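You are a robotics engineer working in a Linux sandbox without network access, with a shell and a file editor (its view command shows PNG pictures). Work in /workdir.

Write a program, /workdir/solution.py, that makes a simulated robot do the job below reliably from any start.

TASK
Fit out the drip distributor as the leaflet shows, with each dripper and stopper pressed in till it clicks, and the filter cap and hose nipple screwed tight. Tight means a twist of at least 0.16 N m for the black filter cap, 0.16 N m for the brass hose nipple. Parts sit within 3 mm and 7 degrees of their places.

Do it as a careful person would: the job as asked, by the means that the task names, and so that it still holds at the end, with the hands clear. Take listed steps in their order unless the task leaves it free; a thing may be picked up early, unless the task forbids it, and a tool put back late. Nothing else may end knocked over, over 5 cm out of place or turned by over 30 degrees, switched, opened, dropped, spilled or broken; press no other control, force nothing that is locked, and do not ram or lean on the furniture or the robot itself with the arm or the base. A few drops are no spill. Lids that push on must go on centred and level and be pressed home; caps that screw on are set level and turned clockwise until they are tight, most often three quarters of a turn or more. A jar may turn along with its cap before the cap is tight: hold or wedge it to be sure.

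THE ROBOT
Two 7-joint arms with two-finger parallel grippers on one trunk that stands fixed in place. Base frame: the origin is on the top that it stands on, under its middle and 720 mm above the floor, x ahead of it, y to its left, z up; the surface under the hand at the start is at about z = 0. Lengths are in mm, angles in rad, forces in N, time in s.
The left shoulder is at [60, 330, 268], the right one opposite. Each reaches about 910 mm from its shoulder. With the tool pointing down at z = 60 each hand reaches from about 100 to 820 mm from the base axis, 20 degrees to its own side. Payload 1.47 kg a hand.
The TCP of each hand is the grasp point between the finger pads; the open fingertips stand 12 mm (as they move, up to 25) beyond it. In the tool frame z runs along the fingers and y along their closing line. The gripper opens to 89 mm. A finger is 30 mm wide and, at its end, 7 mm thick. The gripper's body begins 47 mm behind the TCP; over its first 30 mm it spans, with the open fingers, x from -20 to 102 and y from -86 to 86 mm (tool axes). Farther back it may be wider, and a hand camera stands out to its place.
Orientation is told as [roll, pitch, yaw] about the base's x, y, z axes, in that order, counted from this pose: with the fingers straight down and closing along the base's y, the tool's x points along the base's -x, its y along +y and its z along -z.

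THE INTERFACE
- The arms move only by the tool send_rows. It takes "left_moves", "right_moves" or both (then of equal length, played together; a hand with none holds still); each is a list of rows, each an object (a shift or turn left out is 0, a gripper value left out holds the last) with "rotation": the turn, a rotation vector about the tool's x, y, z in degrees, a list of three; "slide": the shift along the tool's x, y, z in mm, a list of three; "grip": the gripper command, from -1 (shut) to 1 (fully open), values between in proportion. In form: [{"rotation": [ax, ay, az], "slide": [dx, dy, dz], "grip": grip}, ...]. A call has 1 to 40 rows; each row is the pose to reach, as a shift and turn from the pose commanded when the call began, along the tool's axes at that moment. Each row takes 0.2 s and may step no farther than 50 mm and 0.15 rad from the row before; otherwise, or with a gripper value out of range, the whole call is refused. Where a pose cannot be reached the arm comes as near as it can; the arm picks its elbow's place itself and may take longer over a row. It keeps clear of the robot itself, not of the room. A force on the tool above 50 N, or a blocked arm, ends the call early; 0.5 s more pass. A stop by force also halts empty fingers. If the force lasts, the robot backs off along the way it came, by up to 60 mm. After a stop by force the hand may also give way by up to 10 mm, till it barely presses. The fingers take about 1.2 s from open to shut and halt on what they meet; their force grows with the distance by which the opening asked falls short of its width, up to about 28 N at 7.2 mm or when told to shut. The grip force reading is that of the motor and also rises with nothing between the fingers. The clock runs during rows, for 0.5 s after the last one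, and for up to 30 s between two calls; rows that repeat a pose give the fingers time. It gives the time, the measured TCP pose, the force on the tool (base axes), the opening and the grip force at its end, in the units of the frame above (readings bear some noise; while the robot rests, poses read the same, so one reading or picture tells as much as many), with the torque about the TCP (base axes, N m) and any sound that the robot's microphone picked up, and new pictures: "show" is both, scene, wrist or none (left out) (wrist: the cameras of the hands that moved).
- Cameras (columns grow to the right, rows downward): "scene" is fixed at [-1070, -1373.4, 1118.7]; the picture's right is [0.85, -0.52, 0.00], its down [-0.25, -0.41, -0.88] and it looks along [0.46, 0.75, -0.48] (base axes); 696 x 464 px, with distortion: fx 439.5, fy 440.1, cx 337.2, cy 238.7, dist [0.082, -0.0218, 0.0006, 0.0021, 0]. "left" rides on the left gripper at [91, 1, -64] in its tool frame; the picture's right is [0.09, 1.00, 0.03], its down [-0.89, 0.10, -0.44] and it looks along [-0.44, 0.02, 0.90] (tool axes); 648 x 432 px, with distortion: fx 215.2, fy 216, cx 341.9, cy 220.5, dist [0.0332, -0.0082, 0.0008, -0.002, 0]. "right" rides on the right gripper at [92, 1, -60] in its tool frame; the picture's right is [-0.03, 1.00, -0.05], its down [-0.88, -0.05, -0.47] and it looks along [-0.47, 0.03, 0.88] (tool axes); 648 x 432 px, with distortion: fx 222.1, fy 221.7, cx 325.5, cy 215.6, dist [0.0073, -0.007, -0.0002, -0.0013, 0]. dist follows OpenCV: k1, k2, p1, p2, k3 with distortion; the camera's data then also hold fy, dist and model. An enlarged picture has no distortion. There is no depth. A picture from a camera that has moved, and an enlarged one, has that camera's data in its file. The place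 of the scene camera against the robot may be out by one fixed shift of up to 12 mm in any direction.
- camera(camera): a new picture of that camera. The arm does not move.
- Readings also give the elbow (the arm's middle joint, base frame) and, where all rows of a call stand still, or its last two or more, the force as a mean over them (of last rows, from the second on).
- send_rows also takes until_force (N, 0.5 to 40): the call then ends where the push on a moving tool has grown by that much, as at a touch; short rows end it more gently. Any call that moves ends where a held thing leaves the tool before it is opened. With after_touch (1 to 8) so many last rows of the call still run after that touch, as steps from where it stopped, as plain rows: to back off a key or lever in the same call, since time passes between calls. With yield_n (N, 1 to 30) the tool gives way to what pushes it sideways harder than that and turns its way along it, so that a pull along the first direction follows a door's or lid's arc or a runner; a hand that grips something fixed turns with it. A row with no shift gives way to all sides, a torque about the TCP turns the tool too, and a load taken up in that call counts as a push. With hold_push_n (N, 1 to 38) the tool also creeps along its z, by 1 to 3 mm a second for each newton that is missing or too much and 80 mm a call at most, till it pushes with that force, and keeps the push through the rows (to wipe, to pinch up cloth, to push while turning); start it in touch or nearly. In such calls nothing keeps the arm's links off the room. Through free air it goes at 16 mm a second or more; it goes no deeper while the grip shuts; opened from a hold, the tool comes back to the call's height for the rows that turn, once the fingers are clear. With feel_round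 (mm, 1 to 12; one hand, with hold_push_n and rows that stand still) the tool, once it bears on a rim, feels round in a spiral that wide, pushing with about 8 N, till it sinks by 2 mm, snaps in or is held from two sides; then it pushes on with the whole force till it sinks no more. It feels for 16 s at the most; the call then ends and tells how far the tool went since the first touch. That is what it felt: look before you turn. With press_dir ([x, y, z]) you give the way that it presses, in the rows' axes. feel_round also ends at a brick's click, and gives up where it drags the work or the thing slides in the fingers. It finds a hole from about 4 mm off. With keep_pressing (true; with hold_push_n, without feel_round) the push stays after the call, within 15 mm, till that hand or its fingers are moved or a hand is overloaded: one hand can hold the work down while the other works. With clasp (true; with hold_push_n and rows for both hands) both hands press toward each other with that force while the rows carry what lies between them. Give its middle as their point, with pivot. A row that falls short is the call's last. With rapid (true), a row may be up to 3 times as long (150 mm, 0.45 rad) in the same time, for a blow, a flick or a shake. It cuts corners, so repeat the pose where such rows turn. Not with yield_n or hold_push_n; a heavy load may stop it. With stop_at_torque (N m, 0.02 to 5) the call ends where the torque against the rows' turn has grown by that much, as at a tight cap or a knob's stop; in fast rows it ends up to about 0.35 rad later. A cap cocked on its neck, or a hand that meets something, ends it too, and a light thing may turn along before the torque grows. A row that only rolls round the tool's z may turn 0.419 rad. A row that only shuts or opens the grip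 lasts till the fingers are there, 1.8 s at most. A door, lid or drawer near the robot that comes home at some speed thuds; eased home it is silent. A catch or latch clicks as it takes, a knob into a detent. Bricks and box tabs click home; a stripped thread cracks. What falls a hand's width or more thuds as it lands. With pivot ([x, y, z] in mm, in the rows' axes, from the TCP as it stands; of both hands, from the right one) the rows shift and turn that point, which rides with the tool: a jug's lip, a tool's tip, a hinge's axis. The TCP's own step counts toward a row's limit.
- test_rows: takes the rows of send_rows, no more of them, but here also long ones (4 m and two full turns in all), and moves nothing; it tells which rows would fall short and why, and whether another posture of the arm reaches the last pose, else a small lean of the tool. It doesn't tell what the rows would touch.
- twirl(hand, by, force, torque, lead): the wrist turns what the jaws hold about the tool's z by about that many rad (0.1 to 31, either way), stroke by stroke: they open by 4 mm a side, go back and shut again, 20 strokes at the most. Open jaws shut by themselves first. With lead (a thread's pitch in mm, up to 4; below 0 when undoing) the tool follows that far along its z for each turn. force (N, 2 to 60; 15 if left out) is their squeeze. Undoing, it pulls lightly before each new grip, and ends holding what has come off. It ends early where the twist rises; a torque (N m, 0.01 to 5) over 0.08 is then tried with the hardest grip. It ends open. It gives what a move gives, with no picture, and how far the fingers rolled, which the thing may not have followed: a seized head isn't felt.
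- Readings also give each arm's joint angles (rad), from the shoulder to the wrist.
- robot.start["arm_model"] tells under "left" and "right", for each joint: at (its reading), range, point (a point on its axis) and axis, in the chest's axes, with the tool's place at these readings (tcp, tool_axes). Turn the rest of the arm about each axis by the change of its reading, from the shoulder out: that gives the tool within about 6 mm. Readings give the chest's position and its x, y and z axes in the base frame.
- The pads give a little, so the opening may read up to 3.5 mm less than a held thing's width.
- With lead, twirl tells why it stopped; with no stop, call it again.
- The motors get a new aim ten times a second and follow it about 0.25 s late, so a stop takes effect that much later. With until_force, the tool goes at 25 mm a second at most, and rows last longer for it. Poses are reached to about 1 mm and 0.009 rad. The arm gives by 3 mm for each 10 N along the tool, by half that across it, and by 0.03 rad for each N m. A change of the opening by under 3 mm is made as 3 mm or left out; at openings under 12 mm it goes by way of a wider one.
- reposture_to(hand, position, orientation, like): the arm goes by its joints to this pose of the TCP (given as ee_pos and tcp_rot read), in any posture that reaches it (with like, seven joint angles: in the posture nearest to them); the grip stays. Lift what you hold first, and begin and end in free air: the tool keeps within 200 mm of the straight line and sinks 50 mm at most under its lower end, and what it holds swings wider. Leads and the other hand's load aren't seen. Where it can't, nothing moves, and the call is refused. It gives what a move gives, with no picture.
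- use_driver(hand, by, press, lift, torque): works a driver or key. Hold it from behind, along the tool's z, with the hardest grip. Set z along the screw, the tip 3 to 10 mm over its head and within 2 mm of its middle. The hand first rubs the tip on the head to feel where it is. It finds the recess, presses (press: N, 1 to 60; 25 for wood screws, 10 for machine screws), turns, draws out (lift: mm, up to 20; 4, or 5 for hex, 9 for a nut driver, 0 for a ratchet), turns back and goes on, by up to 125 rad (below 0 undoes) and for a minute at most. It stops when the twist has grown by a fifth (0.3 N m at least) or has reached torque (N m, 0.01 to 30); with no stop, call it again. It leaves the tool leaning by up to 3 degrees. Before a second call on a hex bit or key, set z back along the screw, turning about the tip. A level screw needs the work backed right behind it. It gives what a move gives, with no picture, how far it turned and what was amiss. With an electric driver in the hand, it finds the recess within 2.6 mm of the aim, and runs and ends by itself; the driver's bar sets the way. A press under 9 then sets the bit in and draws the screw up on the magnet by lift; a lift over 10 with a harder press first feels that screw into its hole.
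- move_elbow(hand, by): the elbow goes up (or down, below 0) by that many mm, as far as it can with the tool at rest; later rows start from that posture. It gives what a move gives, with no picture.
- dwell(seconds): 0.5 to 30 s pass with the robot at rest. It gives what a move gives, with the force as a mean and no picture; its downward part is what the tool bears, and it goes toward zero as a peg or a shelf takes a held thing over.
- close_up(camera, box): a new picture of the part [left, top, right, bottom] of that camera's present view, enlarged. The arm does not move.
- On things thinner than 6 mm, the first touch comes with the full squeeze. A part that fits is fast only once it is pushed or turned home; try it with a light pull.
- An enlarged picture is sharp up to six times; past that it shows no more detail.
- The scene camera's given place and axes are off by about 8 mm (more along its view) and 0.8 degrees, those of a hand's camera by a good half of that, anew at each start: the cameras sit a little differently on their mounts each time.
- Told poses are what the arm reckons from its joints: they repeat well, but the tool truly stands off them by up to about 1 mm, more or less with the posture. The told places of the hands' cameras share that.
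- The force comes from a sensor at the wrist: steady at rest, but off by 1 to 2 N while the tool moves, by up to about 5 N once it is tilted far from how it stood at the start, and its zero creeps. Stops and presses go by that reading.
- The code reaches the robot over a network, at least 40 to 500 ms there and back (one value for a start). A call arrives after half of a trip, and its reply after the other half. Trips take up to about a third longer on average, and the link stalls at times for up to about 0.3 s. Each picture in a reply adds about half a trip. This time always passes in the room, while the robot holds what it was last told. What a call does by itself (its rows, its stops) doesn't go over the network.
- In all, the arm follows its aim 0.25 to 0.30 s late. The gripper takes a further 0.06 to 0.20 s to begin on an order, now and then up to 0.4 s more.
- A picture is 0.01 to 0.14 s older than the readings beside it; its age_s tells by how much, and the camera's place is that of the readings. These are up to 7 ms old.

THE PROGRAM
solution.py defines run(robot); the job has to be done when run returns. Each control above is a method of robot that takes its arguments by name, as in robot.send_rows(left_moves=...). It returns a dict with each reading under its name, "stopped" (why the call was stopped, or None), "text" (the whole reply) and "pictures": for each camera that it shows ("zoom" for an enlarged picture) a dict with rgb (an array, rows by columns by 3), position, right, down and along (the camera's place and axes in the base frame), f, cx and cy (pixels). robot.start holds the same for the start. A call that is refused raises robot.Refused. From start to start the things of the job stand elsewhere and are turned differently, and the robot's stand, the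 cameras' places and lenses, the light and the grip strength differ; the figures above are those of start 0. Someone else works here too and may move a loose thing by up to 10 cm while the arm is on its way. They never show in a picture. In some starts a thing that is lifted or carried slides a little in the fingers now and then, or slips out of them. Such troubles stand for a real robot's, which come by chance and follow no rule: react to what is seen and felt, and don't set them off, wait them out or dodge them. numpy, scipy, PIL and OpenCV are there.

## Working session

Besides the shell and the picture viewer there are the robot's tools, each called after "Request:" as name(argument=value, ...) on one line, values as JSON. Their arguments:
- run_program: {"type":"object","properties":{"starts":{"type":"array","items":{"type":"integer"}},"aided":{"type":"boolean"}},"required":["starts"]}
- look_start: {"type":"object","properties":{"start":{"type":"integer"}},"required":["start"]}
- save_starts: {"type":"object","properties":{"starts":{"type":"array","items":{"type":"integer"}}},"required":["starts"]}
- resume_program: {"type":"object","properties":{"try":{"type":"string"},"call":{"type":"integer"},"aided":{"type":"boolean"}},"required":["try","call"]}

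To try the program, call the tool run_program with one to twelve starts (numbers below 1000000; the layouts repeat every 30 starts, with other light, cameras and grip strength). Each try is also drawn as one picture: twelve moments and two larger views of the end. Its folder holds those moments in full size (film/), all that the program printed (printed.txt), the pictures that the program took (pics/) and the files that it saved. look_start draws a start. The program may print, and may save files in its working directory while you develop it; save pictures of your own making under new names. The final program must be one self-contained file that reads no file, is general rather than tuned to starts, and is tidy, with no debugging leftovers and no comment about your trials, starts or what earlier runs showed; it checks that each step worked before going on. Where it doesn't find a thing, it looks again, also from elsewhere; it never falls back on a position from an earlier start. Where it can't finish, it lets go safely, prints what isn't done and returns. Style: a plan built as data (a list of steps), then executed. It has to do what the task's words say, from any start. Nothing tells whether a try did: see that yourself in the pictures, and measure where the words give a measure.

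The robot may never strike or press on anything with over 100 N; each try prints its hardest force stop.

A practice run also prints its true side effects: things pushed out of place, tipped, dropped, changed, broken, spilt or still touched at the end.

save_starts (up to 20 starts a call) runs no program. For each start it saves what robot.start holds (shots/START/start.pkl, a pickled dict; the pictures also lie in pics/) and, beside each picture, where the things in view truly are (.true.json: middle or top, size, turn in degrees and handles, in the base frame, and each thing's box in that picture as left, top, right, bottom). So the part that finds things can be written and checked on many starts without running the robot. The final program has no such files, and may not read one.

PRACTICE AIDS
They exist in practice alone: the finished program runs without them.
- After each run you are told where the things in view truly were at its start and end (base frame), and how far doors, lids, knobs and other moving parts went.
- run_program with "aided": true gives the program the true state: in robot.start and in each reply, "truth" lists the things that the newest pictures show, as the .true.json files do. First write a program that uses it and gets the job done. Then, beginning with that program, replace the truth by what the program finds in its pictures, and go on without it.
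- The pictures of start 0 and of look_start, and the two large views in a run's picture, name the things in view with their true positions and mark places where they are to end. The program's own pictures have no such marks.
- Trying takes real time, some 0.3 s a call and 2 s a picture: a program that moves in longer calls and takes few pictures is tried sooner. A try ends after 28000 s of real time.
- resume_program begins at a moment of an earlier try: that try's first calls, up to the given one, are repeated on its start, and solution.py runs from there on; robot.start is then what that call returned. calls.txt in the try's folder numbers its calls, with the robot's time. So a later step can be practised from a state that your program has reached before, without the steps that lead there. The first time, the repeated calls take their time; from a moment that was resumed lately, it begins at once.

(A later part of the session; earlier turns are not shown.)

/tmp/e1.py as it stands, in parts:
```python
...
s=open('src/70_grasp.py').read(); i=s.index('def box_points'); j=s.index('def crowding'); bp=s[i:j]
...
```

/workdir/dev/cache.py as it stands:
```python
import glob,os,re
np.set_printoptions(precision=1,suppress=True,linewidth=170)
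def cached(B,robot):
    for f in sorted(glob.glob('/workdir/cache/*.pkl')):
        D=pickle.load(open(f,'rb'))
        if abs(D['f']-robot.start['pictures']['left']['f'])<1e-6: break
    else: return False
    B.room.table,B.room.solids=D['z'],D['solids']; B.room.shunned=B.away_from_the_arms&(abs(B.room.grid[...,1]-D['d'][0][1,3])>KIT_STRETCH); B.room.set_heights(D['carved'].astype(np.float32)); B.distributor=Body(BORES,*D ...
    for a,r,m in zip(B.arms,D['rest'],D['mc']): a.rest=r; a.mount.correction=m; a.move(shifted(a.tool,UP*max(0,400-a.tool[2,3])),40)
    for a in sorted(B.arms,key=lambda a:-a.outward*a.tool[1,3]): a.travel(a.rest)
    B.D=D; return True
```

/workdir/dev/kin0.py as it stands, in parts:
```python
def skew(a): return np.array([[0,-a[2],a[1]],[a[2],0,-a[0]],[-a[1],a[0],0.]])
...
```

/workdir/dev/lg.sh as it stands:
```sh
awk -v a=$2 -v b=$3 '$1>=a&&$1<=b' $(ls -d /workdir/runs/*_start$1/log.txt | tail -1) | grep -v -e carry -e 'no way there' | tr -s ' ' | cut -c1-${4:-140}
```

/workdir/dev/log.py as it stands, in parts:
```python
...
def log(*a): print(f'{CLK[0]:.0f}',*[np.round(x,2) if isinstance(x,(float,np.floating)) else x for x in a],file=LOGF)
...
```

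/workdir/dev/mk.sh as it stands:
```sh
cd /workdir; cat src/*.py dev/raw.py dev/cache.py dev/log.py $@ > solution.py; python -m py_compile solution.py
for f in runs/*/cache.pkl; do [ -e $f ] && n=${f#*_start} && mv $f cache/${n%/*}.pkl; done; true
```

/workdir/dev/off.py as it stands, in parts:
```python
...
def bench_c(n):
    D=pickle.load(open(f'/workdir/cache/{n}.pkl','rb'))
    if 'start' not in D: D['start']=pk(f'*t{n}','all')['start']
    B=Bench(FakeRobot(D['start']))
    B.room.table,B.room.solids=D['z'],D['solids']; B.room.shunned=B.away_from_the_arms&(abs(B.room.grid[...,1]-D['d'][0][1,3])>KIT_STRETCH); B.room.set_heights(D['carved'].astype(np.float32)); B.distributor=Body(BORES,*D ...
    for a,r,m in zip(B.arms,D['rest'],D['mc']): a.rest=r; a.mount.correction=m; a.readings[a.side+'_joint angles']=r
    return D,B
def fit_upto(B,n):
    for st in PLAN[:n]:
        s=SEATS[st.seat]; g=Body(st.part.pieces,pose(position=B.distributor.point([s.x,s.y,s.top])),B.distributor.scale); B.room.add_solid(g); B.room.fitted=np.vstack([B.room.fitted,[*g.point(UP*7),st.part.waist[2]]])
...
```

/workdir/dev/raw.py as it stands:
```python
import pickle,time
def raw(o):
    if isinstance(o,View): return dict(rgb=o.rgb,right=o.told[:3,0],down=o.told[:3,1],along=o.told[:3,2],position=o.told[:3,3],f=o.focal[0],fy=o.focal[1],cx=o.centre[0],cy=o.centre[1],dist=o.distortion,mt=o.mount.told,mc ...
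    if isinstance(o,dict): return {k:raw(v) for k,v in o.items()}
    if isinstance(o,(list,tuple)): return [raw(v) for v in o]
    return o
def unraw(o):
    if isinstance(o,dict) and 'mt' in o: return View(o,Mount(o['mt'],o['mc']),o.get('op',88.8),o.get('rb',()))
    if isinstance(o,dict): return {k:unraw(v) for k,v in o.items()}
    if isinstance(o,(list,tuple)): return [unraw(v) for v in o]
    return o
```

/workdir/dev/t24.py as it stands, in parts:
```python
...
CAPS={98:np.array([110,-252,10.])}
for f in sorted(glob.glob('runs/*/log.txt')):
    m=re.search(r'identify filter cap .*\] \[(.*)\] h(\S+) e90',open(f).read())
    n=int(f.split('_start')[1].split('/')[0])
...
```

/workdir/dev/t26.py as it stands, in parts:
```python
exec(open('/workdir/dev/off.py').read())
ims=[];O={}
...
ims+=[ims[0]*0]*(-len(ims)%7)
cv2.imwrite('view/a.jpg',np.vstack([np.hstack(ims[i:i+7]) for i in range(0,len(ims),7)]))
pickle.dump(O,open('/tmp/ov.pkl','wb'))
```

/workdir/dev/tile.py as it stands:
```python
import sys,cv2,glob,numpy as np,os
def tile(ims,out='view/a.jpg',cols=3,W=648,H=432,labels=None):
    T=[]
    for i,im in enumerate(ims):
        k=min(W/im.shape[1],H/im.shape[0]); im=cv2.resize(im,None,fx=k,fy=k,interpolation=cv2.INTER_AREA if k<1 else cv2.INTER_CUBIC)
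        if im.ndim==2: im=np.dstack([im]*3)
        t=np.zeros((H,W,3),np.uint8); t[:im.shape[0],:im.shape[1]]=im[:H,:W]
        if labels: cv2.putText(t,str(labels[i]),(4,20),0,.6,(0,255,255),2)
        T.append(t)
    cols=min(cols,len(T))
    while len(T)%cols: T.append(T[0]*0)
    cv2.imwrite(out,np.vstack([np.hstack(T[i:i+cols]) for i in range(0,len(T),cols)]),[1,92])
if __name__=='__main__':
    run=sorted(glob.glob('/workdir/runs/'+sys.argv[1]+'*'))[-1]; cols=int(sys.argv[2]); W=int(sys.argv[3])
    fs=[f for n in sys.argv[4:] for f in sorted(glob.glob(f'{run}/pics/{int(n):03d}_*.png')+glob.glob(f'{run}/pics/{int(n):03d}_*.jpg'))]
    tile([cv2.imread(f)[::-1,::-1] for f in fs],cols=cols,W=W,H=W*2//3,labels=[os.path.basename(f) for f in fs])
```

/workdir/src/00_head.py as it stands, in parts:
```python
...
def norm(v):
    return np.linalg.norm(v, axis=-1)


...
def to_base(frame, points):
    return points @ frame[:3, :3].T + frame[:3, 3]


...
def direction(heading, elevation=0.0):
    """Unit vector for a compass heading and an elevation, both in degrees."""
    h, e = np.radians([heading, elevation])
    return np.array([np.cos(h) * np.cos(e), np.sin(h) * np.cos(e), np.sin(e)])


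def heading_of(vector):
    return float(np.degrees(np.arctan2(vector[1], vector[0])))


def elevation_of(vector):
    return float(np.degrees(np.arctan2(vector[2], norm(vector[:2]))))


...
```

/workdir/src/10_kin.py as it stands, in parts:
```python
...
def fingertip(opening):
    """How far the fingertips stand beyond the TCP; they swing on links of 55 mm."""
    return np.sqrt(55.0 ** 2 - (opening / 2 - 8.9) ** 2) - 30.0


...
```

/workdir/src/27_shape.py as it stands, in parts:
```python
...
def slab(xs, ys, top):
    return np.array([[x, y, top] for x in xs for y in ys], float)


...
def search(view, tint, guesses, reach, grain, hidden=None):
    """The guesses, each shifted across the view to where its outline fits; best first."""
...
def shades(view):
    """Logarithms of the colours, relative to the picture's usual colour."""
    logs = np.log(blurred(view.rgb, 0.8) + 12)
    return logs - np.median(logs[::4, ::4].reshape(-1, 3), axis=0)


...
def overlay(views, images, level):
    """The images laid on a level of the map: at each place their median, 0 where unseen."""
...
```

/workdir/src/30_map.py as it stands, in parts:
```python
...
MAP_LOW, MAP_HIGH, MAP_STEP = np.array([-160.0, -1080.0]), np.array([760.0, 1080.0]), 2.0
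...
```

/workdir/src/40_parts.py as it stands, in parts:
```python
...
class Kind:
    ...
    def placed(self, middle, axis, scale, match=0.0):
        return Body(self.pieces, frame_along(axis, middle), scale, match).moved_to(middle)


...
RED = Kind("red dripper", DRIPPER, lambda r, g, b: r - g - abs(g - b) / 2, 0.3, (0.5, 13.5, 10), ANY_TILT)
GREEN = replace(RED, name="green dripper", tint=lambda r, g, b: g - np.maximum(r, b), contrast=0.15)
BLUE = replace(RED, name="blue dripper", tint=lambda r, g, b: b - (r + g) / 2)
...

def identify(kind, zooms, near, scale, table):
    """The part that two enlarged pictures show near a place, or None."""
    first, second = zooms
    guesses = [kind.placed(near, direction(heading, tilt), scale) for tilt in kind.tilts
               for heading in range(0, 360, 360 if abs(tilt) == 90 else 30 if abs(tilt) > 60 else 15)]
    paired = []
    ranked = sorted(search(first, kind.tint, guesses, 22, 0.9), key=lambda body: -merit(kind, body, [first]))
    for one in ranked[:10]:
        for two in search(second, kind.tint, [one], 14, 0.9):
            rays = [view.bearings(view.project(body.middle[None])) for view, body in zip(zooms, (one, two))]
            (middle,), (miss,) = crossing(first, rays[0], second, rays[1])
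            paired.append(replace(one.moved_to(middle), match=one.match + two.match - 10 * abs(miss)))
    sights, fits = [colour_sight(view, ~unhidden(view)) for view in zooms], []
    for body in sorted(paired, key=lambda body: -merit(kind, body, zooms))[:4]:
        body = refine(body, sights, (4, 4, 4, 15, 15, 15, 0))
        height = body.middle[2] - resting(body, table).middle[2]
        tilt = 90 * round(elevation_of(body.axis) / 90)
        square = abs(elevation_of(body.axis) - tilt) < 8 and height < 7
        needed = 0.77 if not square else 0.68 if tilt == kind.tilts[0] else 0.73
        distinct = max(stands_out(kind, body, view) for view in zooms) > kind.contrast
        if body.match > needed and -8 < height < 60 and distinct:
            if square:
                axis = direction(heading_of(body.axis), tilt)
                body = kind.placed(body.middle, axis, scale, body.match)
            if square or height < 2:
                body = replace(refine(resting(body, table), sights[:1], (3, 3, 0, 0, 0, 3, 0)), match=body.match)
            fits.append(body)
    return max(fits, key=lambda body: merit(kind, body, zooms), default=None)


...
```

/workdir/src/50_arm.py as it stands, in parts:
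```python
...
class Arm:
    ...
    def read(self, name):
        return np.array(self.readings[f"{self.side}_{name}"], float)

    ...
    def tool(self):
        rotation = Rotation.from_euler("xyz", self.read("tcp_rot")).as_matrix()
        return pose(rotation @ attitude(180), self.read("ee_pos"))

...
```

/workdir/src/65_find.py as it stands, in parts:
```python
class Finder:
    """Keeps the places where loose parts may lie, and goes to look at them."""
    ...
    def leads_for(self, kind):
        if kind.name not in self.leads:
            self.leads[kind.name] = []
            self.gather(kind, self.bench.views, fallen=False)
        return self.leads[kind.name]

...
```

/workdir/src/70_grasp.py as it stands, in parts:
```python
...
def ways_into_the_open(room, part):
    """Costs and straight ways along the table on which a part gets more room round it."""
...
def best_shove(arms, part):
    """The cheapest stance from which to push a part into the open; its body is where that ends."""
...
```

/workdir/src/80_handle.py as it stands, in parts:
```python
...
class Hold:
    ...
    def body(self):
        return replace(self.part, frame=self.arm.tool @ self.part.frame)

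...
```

```bash
cd /workdir && cat > dev/t27.py <<'E'
exec(open('/workdir/dev/off.py').read())
import re
k=globals()[sys.argv[1]]; T={}
for f in sorted(glob.glob('runs/*/log.txt')):
    m=re.search(r'identify '+k.name+r' .*\] \[(.*)\] h(\S+) e',open(f).read())
    n=int(f.split('_start')[1].split('/')[0])
    if m and os.path.exists(f'cache/{n}.pkl') and n not in T: T[n]=np.array(m[1].split(),float)
ims=[]
for n,c in sorted(T.items()):
    D,B=bench_c(n); F=Finder(B); L=sorted(F.leads_for(k),key=lambda l:-l[0]); R=B.room
    d=[norm((p-c)[:2]) for s,p in L]; i=int(np.argmin(d))
    print(n,'rank',i,'d',round(d[i]),round(L[i][0],2),[(round(s,2),*p[:2].astype(int).tolist()) for s,p in L[:4]])
    if len(sys.argv)>2:
        sh=[shades(v) for v in B.views]
        o=np.dstack([overlay(B.views,(s[...,q] for s in sh),R.table+54*B.distributor.scale) for q in range(3)])
        i,j=((c[:2]-MAP_LOW)/2).astype(int)
        im=np.clip(np.exp(o[i-35:i+35,j-35:j+35])*130,0,255).astype('uint8')[::-1,::-1,::-1]
        im=cv2.resize(im,(160,160)); cv2.putText(im,str(n),(3,15),0,.5,(0,0,255)); ims.append(im)
if ims:
    ims+=[ims[0]*0]*(-len(ims)%7)
    cv2.imwrite('view/a.jpg',np.vstack([np.hstack(ims[i:i+7]) for i in range(0,len(ims),7)]))
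E
cat > dev/t17.py <<'E'
exec(open('/workdir/dev/off.py').read())
def go(n,upto,k,xyz,h):
    D,B=bench_c(n); fit_upto(B,upto); p=k.placed(np.array(xyz),direction(h),B.distributor.scale)
    t=time.time(); s=best_shove(B.arms,p); print(n,round(time.time()-t,1),len(list(ways_into_the_open(B.room,p))),s.cost,s.arm and (s.arm.side,s.body.middle-p.middle,heading_of(s.tool[:3,0]),elevation_of(s.tool[:3,0]),s.tool[:3,3],to_base(s.tool,slab((-15,15),(-6.5,6.5),fingertip(0)))[:,2]-p.bottom))
go(37,6,BLUE,[137.1,154.4,36.1],-160)
go(45,8,BLUE,[271.6,-512.5,4.5],-140)
go(78,4,RED,[204.3,237.9,4.9],165)
go(78,4,RED,[195,239.5,4.9],162)
go(79,8,GREEN,[287.8,285.8,9],-32)
go(79,8,GREEN,[310.3,292.5,9],-43)
go(77,5,RED,[333.2,-444.9,7.5],154)
E
(OMP_NUM_THREADS=1 python dev/t17.py > /tmp/b.txt 2>&1 &  OMP_NUM_THREADS=1 python dev/t27.py FILTER 1 | sed 's/np.float[0-9]*//g'; wait); cat /tmp/b.txt
```

```text
30 rank 2 d 2 0.44 [((0.45), 330, -678), ((0.45), 436, -914), ((0.44), 146, -142), ((0.37), 410, -922)]
31 rank 0 d 1 0.65 [((0.65), 382, 400), ((0.46), 408, 554), ((0.38), 178, 90), ((0.31), 340, 810)]
32 rank 0 d 0 0.46 [((0.46), 448, 392), ((0.27), 184, 20), ((0.27), 360, 584), ((0.24), 378, 582)]
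33 rank 0 d 2 0.59 [((0.59), 30, 550), ((0.4), 160, 14), ((0.24), 288, 604), ((0.17), 568, 184)]
34 rank 0 d 1 0.71 [((0.71), 452, 588), ((0.6), 166, -42), ((0.44), 358, 382), ((0.4), 496, 402)]
35 rank 0 d 1 0.41 [((0.41), 38, 522), ((0.34), 262, 28), ((0.27), -108, 394), ((0.27), 448, 340)]
36 rank 0 d 1 0.49 [((0.49), 244, -34), ((0.42), 288, -590), ((0.18), 476, 10), ((0.15), 428, -542)]
37 rank 0 d 1 0.4 [((0.4), 248, 170), ((0.17), 164, -370), ((0.14), 372, -294), ((0.13), 180, -394)]
39 rank 0 d 1 0.62 [((0.62), 178, 66), ((0.22), 144, -622), ((0.18), 392, -680), ((0.15), 84, -558)]
40 rank 0 d 3 0.45 [((0.45), 232, 682), ((0.25), 196, 136), ((0.24), 542, 788), ((0.18), 510, 292)]
41 rank 0 d 2 0.55 [((0.55), 112, 688), ((0.45), 262, 106), ((0.37), 556, 288), ((0.22), 198, 550)]
42 rank 0 d 0 0.52 [((0.52), 156, -254), ((0.4), 258, -670), ((0.26), 108, -100), ((0.22), 506, -92)]
43 rank 0 d 1 0.32 [((0.32), 134, -12), ((0.19), 474, -440), ((0.15), 254, -528), ((0.12), 546, -724)]
44 rank 0 d 1 0.5 [((0.5), 426, 64), ((0.26), 406, -606), ((0.2), 590, -392), ((0.14), -98, 238)]
45 rank 1 d 1 0.49 [((0.54), 228, -712), ((0.49), 268, -98), ((0.18), 490, -976), ((0.15), 432, -582)]
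46 rank 13 d 64 0.08 [((0.38), 52, 250), ((0.3), 82, 734), ((0.2), -132, 380), ((0.15), 472, 634)]
48 rank 1 d 1 0.44 [((0.51), 346, 494), ((0.44), 170, 610), ((0.34), 342, -132), ((0.27), -98, 410)]
50 rank 0 d 1 0.47 [((0.47), 440, 348), ((0.39), -6, 574), ((0.35), 300, -234), ((0.27), 180, 2)]
51 rank 0 d 1 0.39 [((0.39), 126, -132), ((0.29), 154, -634), ((0.28), 188, -610), ((0.14), 336, -772)]
55 rank 1 d 3 0.47 [((0.57), 122, 702), ((0.47), 178, 772), ((0.27), 528, 300), ((0.22), 498, 552)]
67 rank 0 d 2 0.58 [((0.58), 248, 170), ((0.48), 168, -224), ((0.38), 178, -388), ((0.31), 452, 306)]
74 rank 0 d 1 0.55 [((0.55), 428, 64), ((0.35), 290, -344), ((0.25), 406, -608), ((0.21), 178, -182)]
75 rank 1 d 2 0.45 [((0.66), 228, -710), ((0.45), 268, -100), ((0.33), 434, -744), ((0.31), 510, -502)]
77 rank 1 d 2 0.41 [((0.48), 76, -102), ((0.41), 158, -198), ((0.39), 536, -816), ((0.11), 482, -582)]
78 rank 3 d 1 0.29 [((0.38), -74, 414), ((0.33), 346, -130), ((0.29), 218, 30), ((0.29), 170, 610)]
79 rank 0 d 1 0.65 [((0.65), 316, 696), ((0.41), 456, 456), ((0.41), 198, 54), ((0.36), -80, 416)]
98 rank 0 d 1 0.48 [((0.48), 186, -98), ((0.33), 190, -620), ((0.11), 430, -658), ((0.1), 462, -708)]
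37 5.4 28 inf None
45 2.4 10 9.385040149641735 ('right', array([-19.81,   2.78,   0.  ]), -98.00000000000003, -20.0, array([ 295.27, -512.09,   30.22]), array([18.26, 18.26,  8.  ,  8.  ]))
78 2.8 9 12.921290124471179 ('right', array([-59.85,  -4.19,   0.  ]), 3.9999999999999716, -19.999999999999996, array([247.07, 244.9 ,  30.42]), array([18.26, 18.26,  8.  ,  8.  ]))
78 3.8 12 12.818831023691475 ('right', array([-49.88,  -3.49,   0.  ]), 93.99999999999997, 39.99999999999999, array([222.26, 237.79,  30.72]), array([ 8.  ,  8.  , 27.28, 27.28]))
79 5.5 13 13.562050563877218 ('right', array([-104.74,    7.32,    0.  ]), 85.99999999999999, 40.0, array([318.01, 272.75,  36.18]), array([10.94,  8.  , 30.23, 27.28]))
79 7.2 13 12.365118089397145 ('right', array([69.83,  4.88,  0.  ]), 94.0, 39.99999999999999, array([288.34, 279.33,  31.54]), array([ 4.  ,  4.  , 23.28, 23.28]))
77 9.9 47 10.076289942120571 ('right', array([120.16,  34.45,   0.  ]), -73.99999999999997, -19.999999999999996, array([ 311.35, -447.32,   30.25]), array([14.26, 14.26,  4.  ,  4.  ]))
```

View /workdir/view/a.jpg

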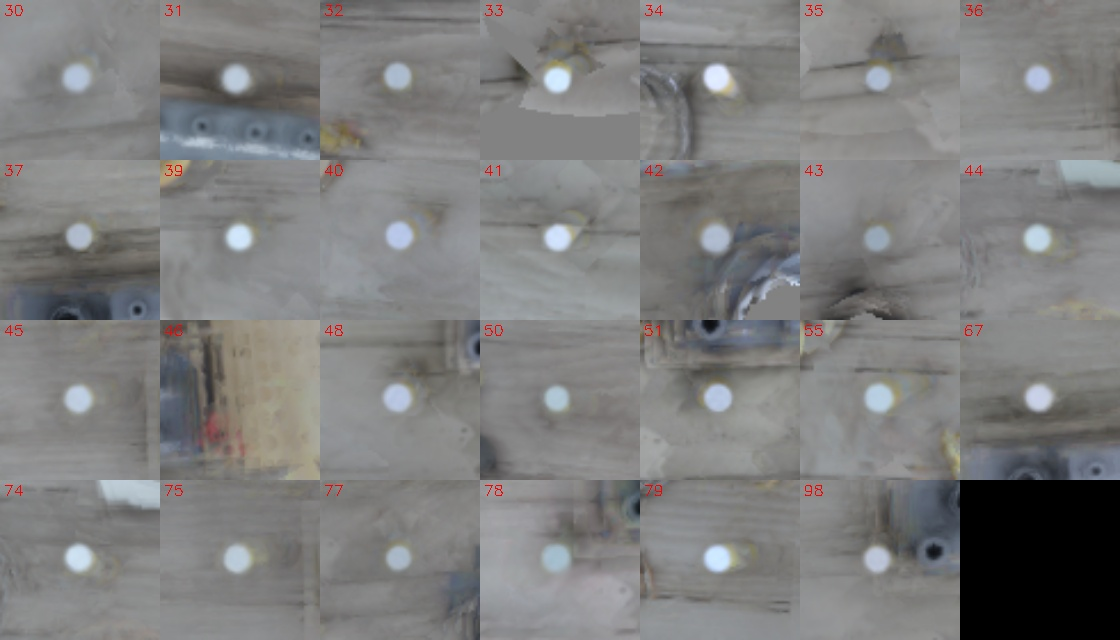

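```bash
cd /workdir && cat > dev/slips.py <<'E'
import glob,re,collections,sys
C=collections.Counter()
for f in sorted(glob.glob('runs/*/log.txt')):
    if f.startswith(('runs/041','runs/040')) or int(f[5:8])<int(sys.argv[1]): continue
    g=None; held=False
    for l in open(f):
        m=re.search(r'choose (\w+) \S+ (\w+) phi(\S+) skew(\S+)',l)
        if m: g=('skew' if abs(int(m[4]))>0 else m[2]); gl=l.strip()
        if 'STEP' in l: st=l.strip()
        if 'took' in l: C[g,'took']+=1; held=True; t0=int(l.split()[0])
        if 'laid' in l or ' seat ' in l: held=False
        if held and 'left the tool' in l: C[g,'lost']+=1; held=False; print(f,st,gl,int(l.split()[0])-t0)
print(C)
E
python dev/slips.py 26; sh dev/mk.sh
```

```text
runs/027_start34/log.txt 887 STEP blue dripper at the front port 1 972  choose left 6.18 direct phi50 skew-0 play16 3
runs/027_start34/log.txt 1484 STEP white stopper at the back port 3 1596  choose left 5.46 direct phi-37 skew-0 play16 4
runs/042_start74/log.txt 916 STEP blue dripper at the front port 1 969  choose right 14.45 rough phi-30 skew-72 play16 22
Counter({('direct', 'took'): 275, ('rough', 'took'): 135, ('skew', 'took'): 37, ('direct', 'lost'): 2, ('skew', 'lost'): 1})
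```

Request:
run_program(starts=[98,52,53,54,56,57,58,59])

```text
start 98: the program ran to its end; ended at 1261 s after 855 calls; force stops 0; side effects: none; picture: runs/043_start98/film.png
truly, at the start (base frame, mm): red dripper middle [111.0, -554.0, 1.0], turned -78.0 degrees; green dripper middle [91.0, -489.0, 1.0], turned -5.0 degrees; white stopper middle [267.0, -615.0, -1.0], turned 93.0 degrees; red dripper middle [317.0, -570.0, 1.0], turned 166.0 degrees; blue dripper middle [377.0, -431.0, 1.0], turned -140.0 degrees; white stopper middle [367.0, -600.0, -1.0], turned 74.0 degrees; red dripper middle [243.0, -434.0, 0.0], turned 46.0 degrees; blue dripper middle [373.0, -557.0, 1.0], turned -1.0 degrees; brass hose nipple middle [331.0, -152.0, 3.0], turned 80.0 degrees; drip distributor leaflet middle [589.0, -118.0, 125.0], turned -90.0 degrees; brass spreader middle [161.0, -644.0, 1.0], turned -80.0 degrees; steel hoop middle [379.0, 140.0, -1.0], turned -74.0 degrees; black piston nut middle [287.0, -806.0, -1.0], turned -141.0 degrees; red valve disc middle [303.0, -694.0, -4.0], turned -107.0 degrees; pressing plate middle [212.0, 119.0, 39.0], turned -51.0 degrees; split leather middle [282.0, -934.0, -3.0], turned -53.0 degrees
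truly, at the end (base frame, mm): red dripper middle [211.0, -329.0, 48.0], turned 0.0 degrees; green dripper middle [252.0, -281.0, 48.0], turned -18.0 degrees; white stopper middle [208.0, -284.0, 44.0], turned 5.0 degrees; red dripper middle [258.0, -371.0, 48.0], turned -64.0 degrees; blue dripper middle [205.0, -240.0, 48.0], turned 107.0 degrees; white stopper middle [255.0, -326.0, 44.0], turned 15.0 degrees; red dripper middle [249.0, -237.0, 48.0], turned 32.0 degrees; blue dripper middle [214.0, -374.0, 48.0], turned -59.0 degrees; black filter cap middle [237.0, -176.0, 58.0], turned 159.0 degrees; brass hose nipple middle [191.0, -147.0, 48.0], turned -73.0 degrees; berry press leaflet middle [537.0, 423.0, 125.0], turned -86.0 degrees; berry press pan middle [198.0, 400.0, 86.0], turned -86.0 degrees
The drip distributor is fitted out.

start 52: the program ran to its end; ended at 1437 s after 979 calls; force stops 0; side effects: none; picture: runs/043_start52/film.png
truly, at the start (base frame, mm): mesh filter middle [449.0, 624.0, 17.0], turned 7.0 degrees; red dripper middle [320.0, 75.0, 0.0], turned 96.0 degrees; green dripper middle [209.0, 79.0, 0.0], turned 69.0 degrees; red dripper middle [62.0, 145.0, 0.0], turned 59.0 degrees; blue dripper middle [414.0, 230.0, 1.0], turned 146.0 degrees; red dripper middle [276.0, 63.0, 1.0], turned 37.0 degrees; blue dripper middle [502.0, 183.0, 1.0], turned -16.0 degrees; black filter cap middle [169.0, 598.0, 9.0], turned 18.0 degrees; brass hose nipple middle [375.0, 455.0, 3.0], turned 144.0 degrees; pump piston leaflet middle [525.0, -69.0, 122.0], turned -89.0 degrees; black piston nut middle [363.0, -62.0, -2.0], turned -112.0 degrees; drip distributor leaflet middle [641.0, 460.0, 122.0],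 turned -84.0 degrees; red valve disc middle [259.0, -7.0, -4.0], turned -63.0 degrees; brass spreader middle [197.0, -11.0, 0.0], turned -65.0 degrees; new leather middle [375.0, -263.0, -4.0], turned -78.0 degrees; steel hoop middle [416.0, 793.0, -2.0], turned -87.0 degrees
truly, at the end (base frame, mm): red dripper middle [276.0, 283.0, 48.0], turned -48.0 degrees; green dripper middle [275.0, 372.0, 48.0], turned -19.0 degrees; white stopper middle [276.0, 328.0, 43.0], turned -30.0 degrees; red dripper middle [274.0, 417.0, 48.0], turned -71.0 degrees; blue dripper middle [232.0, 282.0, 48.0], turned -105.0 degrees; white stopper middle [230.0, 372.0, 43.0], turned -4.0 degrees; red dripper middle [231.0, 327.0, 48.0], turned -55.0 degrees; blue dripper middle [229.0, 416.0, 48.0], turned 41.0 degrees; black filter cap middle [265.0, 478.0, 58.0], turned 33.0 degrees; brass hose nipple middle [219.0, 509.0, 48.0], turned 52.0 degrees
The drip distributor is fitted out.

start 53: the program ran to its end; ended at 1494 s after 1012 calls; force stops 0; side effects: none; picture: runs/043_start53/film.png
truly, at the start (base frame, mm): mesh filter middle [245.0, -108.0, 23.0], turned 122.0 degrees; red dripper middle [150.0, -679.0, 7.0], turned 104.0 degrees; green dripper middle [19.0, -550.0, 7.0], turned -108.0 degrees; white stopper middle [342.0, -623.0, 5.0], turned -43.0 degrees; red dripper middle [395.0, -565.0, 7.0], turned -32.0 degrees; blue dripper middle [332.0, -699.0, 7.0], turned 52.0 degrees; white stopper middle [92.0, -584.0, 5.0], turned 123.0 degrees; red dripper middle [253.0, -708.0, 7.0], turned -72.0 degrees; blue dripper middle [118.0, -530.0, 7.0], turned -169.0 degrees; black filter cap middle [345.0, -384.0, 16.0], turned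 173.0 degrees; brass hose nipple middle [281.0, -208.0, 10.0], turned -138.0 degrees; steel hoop middle [349.0, -1.0, 6.0], turned -39.0 degrees; drip distributor leaflet middle [568.0, -219.0, 131.0], turned -85.0 degrees; pressing plate middle [199.0, -3.0, 47.0], turned -119.0 degrees; brass spreader middle [197.0, -727.0, 7.0], turned -134.0 degrees; red yoke middle [265.0, 135.0, 5.0], turned -1.0 degrees
truly, at the end (base frame, mm): mesh filter middle [234.0, -283.0, 50.0], turned 177.0 degrees; red dripper middle [237.0, -476.0, 54.0], turned 8.0 degrees; green dripper middle [239.0, -388.0, 54.0], turned -3.0 degrees; white stopper middle [195.0, -387.0, 49.0], turned -103.0 degrees; red dripper middle [239.0, -343.0, 54.0], turned -60.0 degrees; blue dripper middle [193.0, -475.0, 54.0], turned -102.0 degrees; white stopper middle [238.0, -432.0, 49.0], turned -4.0 degrees; red dripper middle [194.0, -431.0, 54.0], turned -62.0 degrees; blue dripper middle [195.0, -343.0, 54.0], turned -79.0 degrees; black filter cap middle [233.0, -283.0, 64.0], turned 179.0 degrees; brass hose nipple middle [189.0, -250.0, 54.0], turned 16.0 degrees
The drip distributor is fitted out.

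start 54: the program ran to its end; ended at 1846 s after 1174 calls; force stops 1, the hardest at 50 N; side effects: none; picture: runs/043_start54/film.png
truly, at the start (base frame, mm): mesh filter middle [341.0, 567.0, 16.0], turned 157.0 degrees; green dripper middle [289.0, 96.0, 0.0], turned -1.0 degrees; white stopper middle [119.0, 177.0, -2.0], turned -23.0 degrees; red dripper middle [35.0, 199.0, 0.0], turned -77.0 degrees; blue dripper middle [351.0, 34.0, 0.0], turned 7.0 degrees; white stopper middle [343.0, 171.0, -2.0], turned -78.0 degrees; red dripper middle [219.0, 83.0, 0.0], turned -164.0 degrees; blue dripper middle [384.0, 243.0, 0.0], turned 84.0 degrees; black filter cap middle [82.0, 442.0, 8.0], turned -152.0 degrees; brass hose nipple middle [303.0, 512.0, 2.0], turned -73.0 degrees; pump piston leaflet middle [512.0, -46.0, 133.0], turned -84.0 degrees; pressing plate middle [151.0, 761.0, 40.0], turned -38.0 degrees; red valve disc middle [312.0, -35.0, -5.0], turned -70.0 degrees; new leather middle [348.0, -159.0, -4.0], turned -72.0 degrees; steel hoop middle [282.0, 757.0, -2.0], turned -33.0 degrees; red yoke middle [163.0, 935.0, -2.0], turned -33.0 degrees
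truly, at the end (base frame, mm): red dripper middle [185.0, 326.0, 45.0], turned 34.0 degrees; green dripper middle [224.0, 373.0, 45.0], turned -55.0 degrees; white stopper middle [228.0, 330.0, 41.0], turned 30.0 degrees; red dripper middle [219.0, 416.0, 45.0], turned -25.0 degrees; blue dripper middle [190.0, 283.0, 45.0], turned 11.0 degrees; white stopper middle [181.0, 368.0, 41.0], turned 33.0 degrees; red dripper middle [233.0, 287.0, 45.0], turned -72.0 degrees; blue dripper middle [176.0, 411.0, 45.0], turned 108.0 degrees; black filter cap middle [205.0, 474.0, 55.0], turned 178.0 degrees; brass hose nipple middle [159.0, 500.0, 46.0], turned 25.0 degrees
The drip distributor is fitted out.

start 56: the program ran to its end; ended at 2267 s after 1343 calls; force stops 0; side effects: none; picture: runs/043_start56/film.png
truly, at the start (base frame, mm): mesh filter middle [211.0, -126.0, 23.0], turned -21.0 degrees; red dripper middle [327.0, -679.0, 5.0], turned 150.0 degrees; green dripper middle [500.0, -520.0, 5.0], turned -18.0 degrees; white stopper middle [323.0, -635.0, 3.0], turned 7.0 degrees; red dripper middle [149.0, -529.0, 5.0], turned -57.0 degrees; blue dripper middle [287.0, -659.0, 5.0], turned -90.0 degrees; white stopper middle [407.0, -643.0, 3.0], turned 86.0 degrees; red dripper middle [247.0, -641.0, 5.0], turned -22.0 degrees; blue dripper middle [136.0, -695.0, 7.0], turned 89.0 degrees; black filter cap middle [417.0, -181.0, 15.0], turned -151.0 degrees; brass hose nipple middle [363.0, -278.0, 7.0], turned -161.0 degrees; steel hoop middle [411.0, 66.0, 2.0], turned -79.0 degrees; brass spreader middle [226.0, -740.0, 4.0], turned -48.0 degrees; drip distributor leaflet middle [571.0, -216.0, 124.0], turned -88.0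 degrees; pressing plate middle [175.0, 91.0, 41.0], turned -59.0 degrees; red valve disc middle [337.0, -774.0, -1.0], turned -139.0 degrees
truly, at the end (base frame, mm): red dripper middle [294.0, -313.0, 57.0], turned -49.0 degrees; green dripper middle [297.0, -362.0, 57.0], turned 55.0 degrees; white stopper middle [249.0, -366.0, 52.0], turned -57.0 degrees; red dripper middle [253.0, -415.0, 57.0], turned -48.0 degrees; blue dripper middle [257.0, -463.0, 57.0], turned -165.0 degrees; white stopper middle [301.0, -411.0, 52.0], turned -15.0 degrees; red dripper middle [305.0, -459.0, 57.0], turned 58.0 degrees; blue dripper middle [245.0, -317.0, 57.0], turned 42.0 degrees; black filter cap middle [280.0, -247.0, 68.0], turned -51.0 degrees; brass hose nipple middle [228.0, -216.0, 57.0], turned 50.0 degrees
The drip distributor is fitted out.

start 57: the program ran to its end; ended at 2071 s after 1133 calls; force stops 0; side effects: none; picture: runs/043_start57/film.png
truly, at the start (base frame, mm): mesh filter middle [198.0, 301.0, 26.0], turned 116.0 degrees; green dripper middle [136.0, 206.0, 8.0], turned 175.0 degrees; white stopper middle [392.0, 99.0, 5.0], turned 84.0 degrees; red dripper middle [72.0, 177.0, 8.0], turned -113.0 degrees; blue dripper middle [186.0, 44.0, 8.0], turned -139.0 degrees; white stopper middle [132.0, 148.0, 5.0], turned 144.0 degrees; red dripper middle [442.0, 136.0, 10.0], turned 1.0 degrees; blue dripper middle [345.0, 167.0, 17.0], turned 57.0 degrees; black filter cap middle [178.0, 556.0, 17.0], turned -140.0 degrees; brass hose nipple middle [390.0, 401.0, 10.0], turned 10.0 degrees; pump piston leaflet middle [510.0, -149.0, 136.0], turned -97.0 degrees; red valve disc middle [315.0, -21.0, 2.0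], turned -93.0 degrees; brass spreader middle [255.0, 27.0, 8.0], turned -115.0 degrees; pressing plate middle [359.0, 716.0, 45.0], turned -88.0 degrees; black piston nut middle [317.0, -188.0, 5.0], turned -126.0 degrees; steel hoop middle [501.0, 707.0, 4.0], turned -65.0 degrees
truly, at the end (base frame, mm): red dripper middle [100.0, 35.0, 7.0], turned -16.0 degrees; green dripper middle [136.0, 206.0, 8.0], turned 175.0 degrees; white stopper middle [392.0, 99.0, 5.0], turned 84.0 degrees; red dripper middle [72.0, 177.0, 8.0], turned -113.0 degrees; blue dripper middle [186.0, 44.0, 8.0], turned -139.0 degrees; white stopper middle [132.0, 148.0, 5.0], turned 144.0 degrees; red dripper middle [415.0, 227.0, 9.0], turned -17.0 degrees; blue dripper middle [345.0, 167.0, 17.0], turned 57.0 degrees; black filter cap middle [330.0, 437.0, 71.0], turned -39.0 degrees; brass hose nipple middle [285.0, 478.0, 60.0], turned -41.0 degrees; wire guard middle [446.0, -486.0, 48.0], turned 173.0 degrees; short wall middle [450.0, -458.0, 48.0], turned 173.0 degrees
Stopped: the red dripper could not be brought to its seat. Not done: red dripper at the back port 1, red dripper at the front port 3, red dripper at the back port 4, blue dripper at the front port 1, blue dripper at the front port 4, green dripper at the back port 2, white stopper at the front port 2, white stopper at the back port 3.

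start 58: the program ran to its end; ended at 2027 s after 1139 calls; force stops 0; side effects: none; picture: runs/043_start58/film.png
truly, at the start (base frame, mm): mesh filter middle [217.0, 25.0, 24.0], turned 130.0 degrees; red dripper middle [333.0, -545.0, 7.0], turned 113.0 degrees; green dripper middle [410.0, -587.0, 7.0], turned 45.0 degrees; white stopper middle [147.0, -507.0, 5.0], turned 84.0 degrees; red dripper middle [145.0, -454.0, 7.0], turned -83.0 degrees; blue dripper middle [268.0, -533.0, 7.0], turned 152.0 degrees; white stopper middle [232.0, -418.0, 5.0], turned 108.0 degrees; red dripper middle [462.0, -424.0, 7.0], turned 172.0 degrees; blue dripper middle [198.0, -584.0, 7.0], turned 180.0 degrees; black filter cap middle [53.0, -193.0, 16.0], turned 68.0 degrees; brass hose nipple middle [429.0, -214.0, 10.0], turned -153.0 degrees; drip distributor leaflet middle [611.0, -99.0, 140.0], turned -87.0 degrees; steel hoop middle [372.0, 184.0, 5.0], turned -91.0 degrees; brass spreader middle [285.0, -595.0, 7.0], turned -126.0 degrees; red valve disc middle [318.0, -661.0, 2.0], turned -68.0 degrees; split leather middle [256.0, -944.0, 3.0], turned -69.0 degrees
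truly, at the end (base frame, mm): red dripper middle [293.0, -350.0, 56.0], turned 33.0 degrees; green dripper middle [284.0, -259.0, 56.0], turned 42.0 degrees; white stopper middle [239.0, -263.0, 51.0], turned 0.0 degrees; red dripper middle [243.0, -309.0, 56.0], turned 3.0 degrees; blue dripper middle [234.0, -218.0, 56.0], turned -28.0 degrees; white stopper middle [289.0, -304.0, 51.0], turned -13.0 degrees; red dripper middle [279.0, -213.0, 56.0], turned -56.0 degrees; blue dripper middle [248.0, -354.0, 56.0], turned 33.0 degrees; black filter cap middle [265.0, -152.0, 66.0], turned -108.0 degrees; brass hose nipple middle [217.0, -124.0, 56.0], turned -123.0 degrees; berry press leaflet middle [544.0, 455.0, 140.0], turned -84.0 degrees; berry press pan middle [206.0, 421.0, 98.0], turned -84.0 degrees
The drip distributor is fitted out.

start 59: the program ran to its end; ended at 1872 s after 1232 calls; force stops 0; side effects: none; picture: runs/043_start59/film.png
truly, at the start (base frame, mm): mesh filter middle [198.0, 26.0, 26.0], turned 178.0 degrees; red dripper middle [336.0, -383.0, 9.0], turned 180.0 degrees; green dripper middle [268.0, -532.0, 9.0], turned 170.0 degrees; white stopper middle [319.0, -539.0, 7.0], turned -25.0 degrees; red dripper middle [201.0, -395.0, 9.0], turned -171.0 degrees; blue dripper middle [390.0, -375.0, 9.0], turned 32.0 degrees; white stopper middle [128.0, -490.0, 7.0], turned -49.0 degrees; red dripper middle [122.0, -549.0, 11.0], turned 108.0 degrees; blue dripper middle [450.0, -365.0, 11.0], turned 113.0 degrees; black filter cap middle [101.0, -162.0, 18.0], turned -16.0 degrees; brass hose nipple middle [383.0, -56.0, 11.0], turned 39.0 degrees; brass spreader middle [185.0, -569.0, 8.0],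 turned -54.0 degrees; split leather middle [206.0, -879.0, 4.0], turned -95.0 degrees; drip distributor leaflet middle [606.0, -209.0, 132.0], turned -96.0 degrees; steel hoop middle [369.0, 172.0, 6.0], turned -100.0 degrees; pressing plate middle [204.0, 138.0, 47.0], turned -118.0 degrees
truly, at the end (base frame, mm): red dripper middle [268.0, -336.0, 59.0], turned 106.0 degrees; green dripper middle [264.0, -240.0, 59.0], turned -16.0 degrees; white stopper middle [216.0, -242.0, 55.0], turned 27.0 degrees; red dripper middle [218.0, -290.0, 59.0], turned -19.0 degrees; blue dripper middle [220.0, -338.0, 59.0], turned -100.0 degrees; white stopper middle [266.0, -288.0, 55.0], turned 48.0 degrees; red dripper middle [262.0, -192.0, 59.0], turned 23.0 degrees; blue dripper middle [214.0, -195.0, 59.0], turned 162.0 degrees; black filter cap middle [251.0, -128.0, 70.0], turned -33.0 degrees; brass hose nipple middle [202.0, -95.0, 59.0], turned 141.0 degrees; berry press pan middle [225.0, 444.0, 101.0], turned -88.0 degrees; berry press leaflet middle [564.0, 458.0, 132.0], turned -88.0 degrees
The drip distributor is fitted out.
```

```bash
cd /workdir && sh dev/mk.sh; cat > dev/dg.sh <<'E'
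python dev/ins.py "$1" | sed 's/\( tw\)\{3,\}/ tw+/g; s/ R\b//g; s/ <d>//g; s/FR\[[^]]*\]/FR/g; s/ p1[07]//g; s/ p24//g; s/\( ?\)\{6,\}/ ?+/g; s/<the [a-z]* [a-z]* is no longer[^>]*>/GONE/g' | grep -v -E '^ *[0-9]+ [a-z]+ [a-z]+ (\? )?(\|[lr] r-?[0-9]+ (skew-?[0-9]+ )?laid )?\|[lr] d-?[0-9]+ t[0-9.]+ (FR )?(snap|(tw\+ )?H[-0-9.]+)$' | cut -c1-${2:-400}
E
sh dev/dg.sh '043*' 900; grep -h -B6 -A4 'STOP.*force' runs/043_start54/log.txt | grep -v carry | cut -c1-220
```

```text
043_start52
 323 mesh filter ? ? |l d30 t3.9 H-0.26
 414 filter cap |l d30 GONE ? |l d30 t15.3 FR tw+ H-0.85
 1437 END 307 MB 167.44
043_start53
 132 hose nipple ? ? |l r-70 skew72 laid |l d-37 t12.6 FR tw+ H4.51 tw+ H0.41
 1266 white stopper ? |r r90 laid |r d-37 snap t5.2
 1494 END 302 MB 160.27
043_start54
 661 red dripper |l r-90 STOP STOP <the left hand was stopped: stopped in ro> |l r-70 skew-88 B |l r70 skew88 B |l r110 skew-88 laid |r d-30 t4.8 snap
 855 red dripper <the right hand fell short> |l r90 B |l r-135 laid |l d-37 t5.3 snap
 1457 white stopper |r r90 skew72 laid |r r90 laid |l d-30 t5.4 snap
 1640 white stopper |r r-105 laid |l d-37 t12.6 FR B B B B B B H2.24 p15 snap p27
 1846 END 299 MB 196.17
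043_start56
 145 hose nipple |l r-90 STOP <the left hand was stopped: stopped in ro> |r r120 laid |l d-37 t10.7 tw <the right hand fell short> H5.68 tw+ H-0.82
 1035 red dripper |r r-105 <the fingers missed the red dripper> ? |r r-105 laid |r d-37 t14.7 FR snap
 1200 red dripper |r r-90 laid |r d-37 STOP <the right hand was stopped: stopped in r> ? |r d65 t12.5 FR snap
 1380 blue dripper |r r-135 laid |r r-135 laid |r r-135 laid |r r-135 laid |r r-135 laid |r r-135 laid |r r105 laid |r d-30 t4.7 snap
 1984 white stopper |r r-90 skew55 laid |r d-37 t15.5 snap FR
 2100 white stopper ? |r r-75 laid |r d-45 t14.2 FR H1.49 p15 snap p27
 2267 END 307 MB 258.15
043_start57
 432 mesh filter |r d50 <the mesh filter slid in the fingers> |r d50 <the right hand fell short> <the mesh filter slid in the fingers> |r d50 <the right hand fell short> <the mesh filter slid in the fingers> |l s20 |l d50 <the mesh filter slid in the fingers> |l d57 t28.4 <the mesh filter sticks in its well> laid |l d
 1107 red dripper |r r-135 laid |l r120 laid |l r120 laid |l r120 laid |l r120 laid |l r120 laid |l r120 laid |l r120 laid |l r120 laid |l r120 laid |l r120 laid |l r120 laid |l r120 laid |l r120 laid |l r120 laid |l r120 laid |l r120 laid |l r120 laid |l r120 laid |l r120 laid
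 2070 END 298 MB 330.77
043_start58
 539 filter cap |l d-37 GONE ? |r d40 t16.2 FR tw+ H-0.28
 921 red dripper |r d-30 B |r d-45 B |r r105 laid |l d-30 t4.6 snap
 1077 red dripper ?+ |r r90 laid |l d-30 t10.3 <the red dripper did not go into its seat> t4.8 snap
 1769 white stopper ? ? |r d-30 t5.2 snap
 2027 END 305 MB 179.6
043_start59
 612 red dripper |r r-120 laid |r r120 laid |r r-135 laid |r r-135 laid |r r-135 laid |r r-105 laid |r d-30 t12.7 FR snap
 926 red dripper |r s40 |r r90 skew-18 laid |l d65 t5.7 H2.56 p15 snap p27
 1234 blue dripper |r r105 laid |l d-37 t8.4 H2.36 p15 snap p27
 1369 blue dripper |r d65 t5.7 H2.46 p15 snap p27
 1724 white stopper ? ? |r r105 laid |l d-37 t5.2 snap
 1872 END 305 MB 229.68
043_start98
 1261 END 268 MB 132.26
686 TROUBLE reposture_to was refused: it found no way there; nothing moved
689 TROUBLE reposture_to was refused: it found no way there; nothing moved
690 TROUBLE reposture_to was refused: it found no way there; nothing moved
690 TROUBLE reposture_to was refused: it found no way there; nothing moved
692 TROUBLE reposture_to was refused: it found no way there; nothing moved
695   hover [-1.8  1.5  0. ] [ 0.   0.  -0.3] m0.97 s0.91 #20
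700   STOP send_rows stopped in row 1 (left hand): the force on the tool passed its limit at 50 N (the readings are from after the stop); the commanded [ 0.8 -0.2  4.2]
701   STOP send_rows stopped in row 2 (left hand): the held thing left the tool; the commanded pose is now the measured one [ 1.  -0.8 -0.7]
701 TROUBLE the left hand was stopped: stopped in row 2 (left hand): the held thing left the tool; the commanded pose is now the measured one
727 identify red dripper [ 35.8 198.4  -0.3] [ 34.2 198.5  -0.3] h103 e0 m0.98 #21
727  choose left 9.53 rough phi-70 skew-88 play16
```

```bash
cd /workdir && sh dev/lg.sh 57 560 1300 150 | head -90
```

```text
581 identify mesh filter [198.1 301.8 26.6] [198.3 302.6 26.6] h3 e90 m0.97 #15
581 choose right 3.0 direct phi50 skew-0 play16
607 TROUBLE the right hand fell short
613 hover [ 0.6 -0.4 -0. ] [ 0. 0. -0.] m1.00 s0.97 #16
621 took -0.33
621 hand [-8.9 0.5 10.1] [-0. 3.9 -0.1] m0.79 s0.24 #17
627 touch 3 [-0.2 0.1 66.9]
631 TROUBLE the mesh filter slid in the fingers
653 identify mesh filter [198.3 302.6 26.6] [198.2 303.2 26.6] h18 e90 m0.97 #18
653 choose left 2.79 shove phi20 skew0 [-13.1 32.5 0. ] 22 [201.8 273.1 30.6]
706 identify mesh filter [185.1 335.7 26.6] [188. 332.9 26.6] h121 e90 m0.96 #19
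706 choose left 3.32 direct phi50 skew-0 play16
719 hover [-0.4 0.1 0. ] [ 0. -0. 0.] m1.00 s0.68 #20
727 took -0.33
727 hand [-9. 0.3 10.4] [-0. 4.4 -0. ] m0.81 s-0.09 #21
733 touch 3 [ 0.6 0.1 67. ]
737 TROUBLE the mesh filter slid in the fingers
755 identify mesh filter [188. 332.9 26.6] [187.2 332.3 26.6] h52 e90 m0.92 #22
755 choose left 3.17 direct phi57 skew0 play16
768 hover [-0. 0.4 0. ] [-0. -0. 0.] m1.00 s0.67 #23
776 took -0.03
776 hand [0.7 0.8 0.7] [0.4 3. 0.6] m0.60 s0.18 #24
784 hand [-6.7 0.4 10.9] [-0. 6.1 -0.1] m0.79 s0.35 #25
784 seat [ 0.4 -0.4 0.1] #26
794 touch 4 [-0.4 0.4 28.4]
798 wriggled [329.6 425. 130.5] [-0.9 -0.5 6.9]
798 TROUBLE the mesh filter sticks in its well
819 laid
836 identify mesh filter [428. 336. 26.6] [427. 331.9 26.6] h10 e90 m0.96 #27
836 choose left 2.07 direct phi30 skew-0 play16
847 hover [0.2 0.5 0. ] [ 0. 0. -0.] m0.93 s0.78 #28
855 took -0.03
855 hand [0.1 0.2 0.2] [ 0.3 -0.9 0.2] m0.68 s0.03 #29
863 hand [-0. 0. 0.1] [-0.2 -0.2 -0.1] m0.80 s0.25 #30
863 seat [ 0.4 -0. 0.5] #31
876 touch 4 [0. 0.4 3. ]
879 wriggled [330.9 437.4 95.2] [-2. 1. 9.3]
896 over left 15 0
901 touch 3 [1. 0.9 6.5]
901 height -0.52
903 STEP filter cap at the well
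924 identify filter cap [178. 554. 22.4] [177.2 556. 18.4] h15 e90 m0.80 #32
924 choose left 2.07 direct phi50 skew0 play16
944 hover [-0.5 0. -0.1] [-0. -0. 0.] m0.99 s0.37 #33
953 took -0.54
953 hand [-1.5 0.2 -0.2] [ 0. -5.6 0. ] m0.71 s0.42 #34
961 hand [0.2 0.1 0.2] [0. 2.2 0. ] m0.76 s0.18 #35
961 seat [0. 0. 0.] #36
971 touch 4 [-0.4 -0. 16.4]
981 push 9 {'feel_round': 4} [323.6 444.5 98.2] [-1. 0.1 1.1] [-1.4, 2.6, -5.0]
995 over left 150 0
1007 twirl [330.5 438.1 95.4] 60 16 45.5 [0.9 4.8 1.1] 0.03 
1019 twirl [330.1 437. 96.4] 60 16 45.5 [-2.8 5.9 3.5] 0.03 
1030 twirl [330.9 438.5 95.9] 60 16 45.5 [2.3 6.1 0.7] -0.02 
1042 twirl [330. 437.2 95.7] 60 16 45.5 [-1.9 5.5 0.7] 0.04 
1053 twirl [330.4 437.7 95.4] 60 16 45.5 [-1.5 4. 0.6] 0.04 
1065 twirl [330.2 437.1 96.1] 60 16 45.5 [-3.2 5.2 3. ] -0.01 
1077 twirl [330.3 437.4 95.6] 60 16 45.5 [-2.1 4.9 0.6] 0.04 
1087 twirl [330.2 438.1 96.2] 87 16 45.5 [-1. 0.9 0.7] -0.27 stopped in row 13 (left hand): the torque grew by the amount asked; th
1099 over left 75 0
1105 touch 3 [0.1 0. 5.9]
1105 height -1.05
1107 STEP red dripper at the back port 1
1124 identify red dripper [442. 136. 12.5] [442.5 135.5 10.1] h1 e-37 m0.98 #37
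1124 choose right 6.2 rough phi-135 skew-0 play16
1144 hover [ 1.7 1.2 -0. ] [-0.5 -0. -0.6] m0.60 s0.69 #38
1154 took -0.08
1154 hand [1.2 0.4 1.2] [0.1 3.7 0.1] m0.86 s0.57 #39
1166 touch 3 [ 0.7 -0.2 4.6]
1170 laid
1192 identify red dripper [416. 216. 10.1] [415.2 214.9 10.1] h5 e-37 m0.99 #40
1192 choose left 7.81 rough phi120 skew0 play16
1202 hover [-0.1 -0.9 -0. ] [0. 0. 0.] m0.88 s0.95 #41
1211 took -0.38
1211 hand [0.2 0.2 0.3] [ 0. -1.3 -0. ] m0.77 s0.63 #42
1223 touch 3 [-0.2 0. 4. ]
1226 laid
1240 identify red dripper [416. 228. 10.1] [415.8 226.1 10.1] h3 e-37 m0.98 #43
1240 choose left 10.51 rough phi120 skew0 play16
1249 hover [0.5 0.9 0. ] [0.1 0. 0.2] m0.93 s0.94 #44
1257 took -0.38
1257 hand [0.1 0.2 0.2] [-0.1 -4.7 0.1] m0.66 s0.65 #45
1269 touch 3 [-0.3 -0.5 3.5]
1273 laid
1286 identify red dripper [416. 228. 10.1] [415.5 225.6 10.1] h1 e-37 m0.99 #46
1286 choose left 15.12 rough phi120 skew-0 play16
1295 hover [ 0.4 0.9 -0. ] [0.1 0. 0.2] m0.89 s0.94 #47
```

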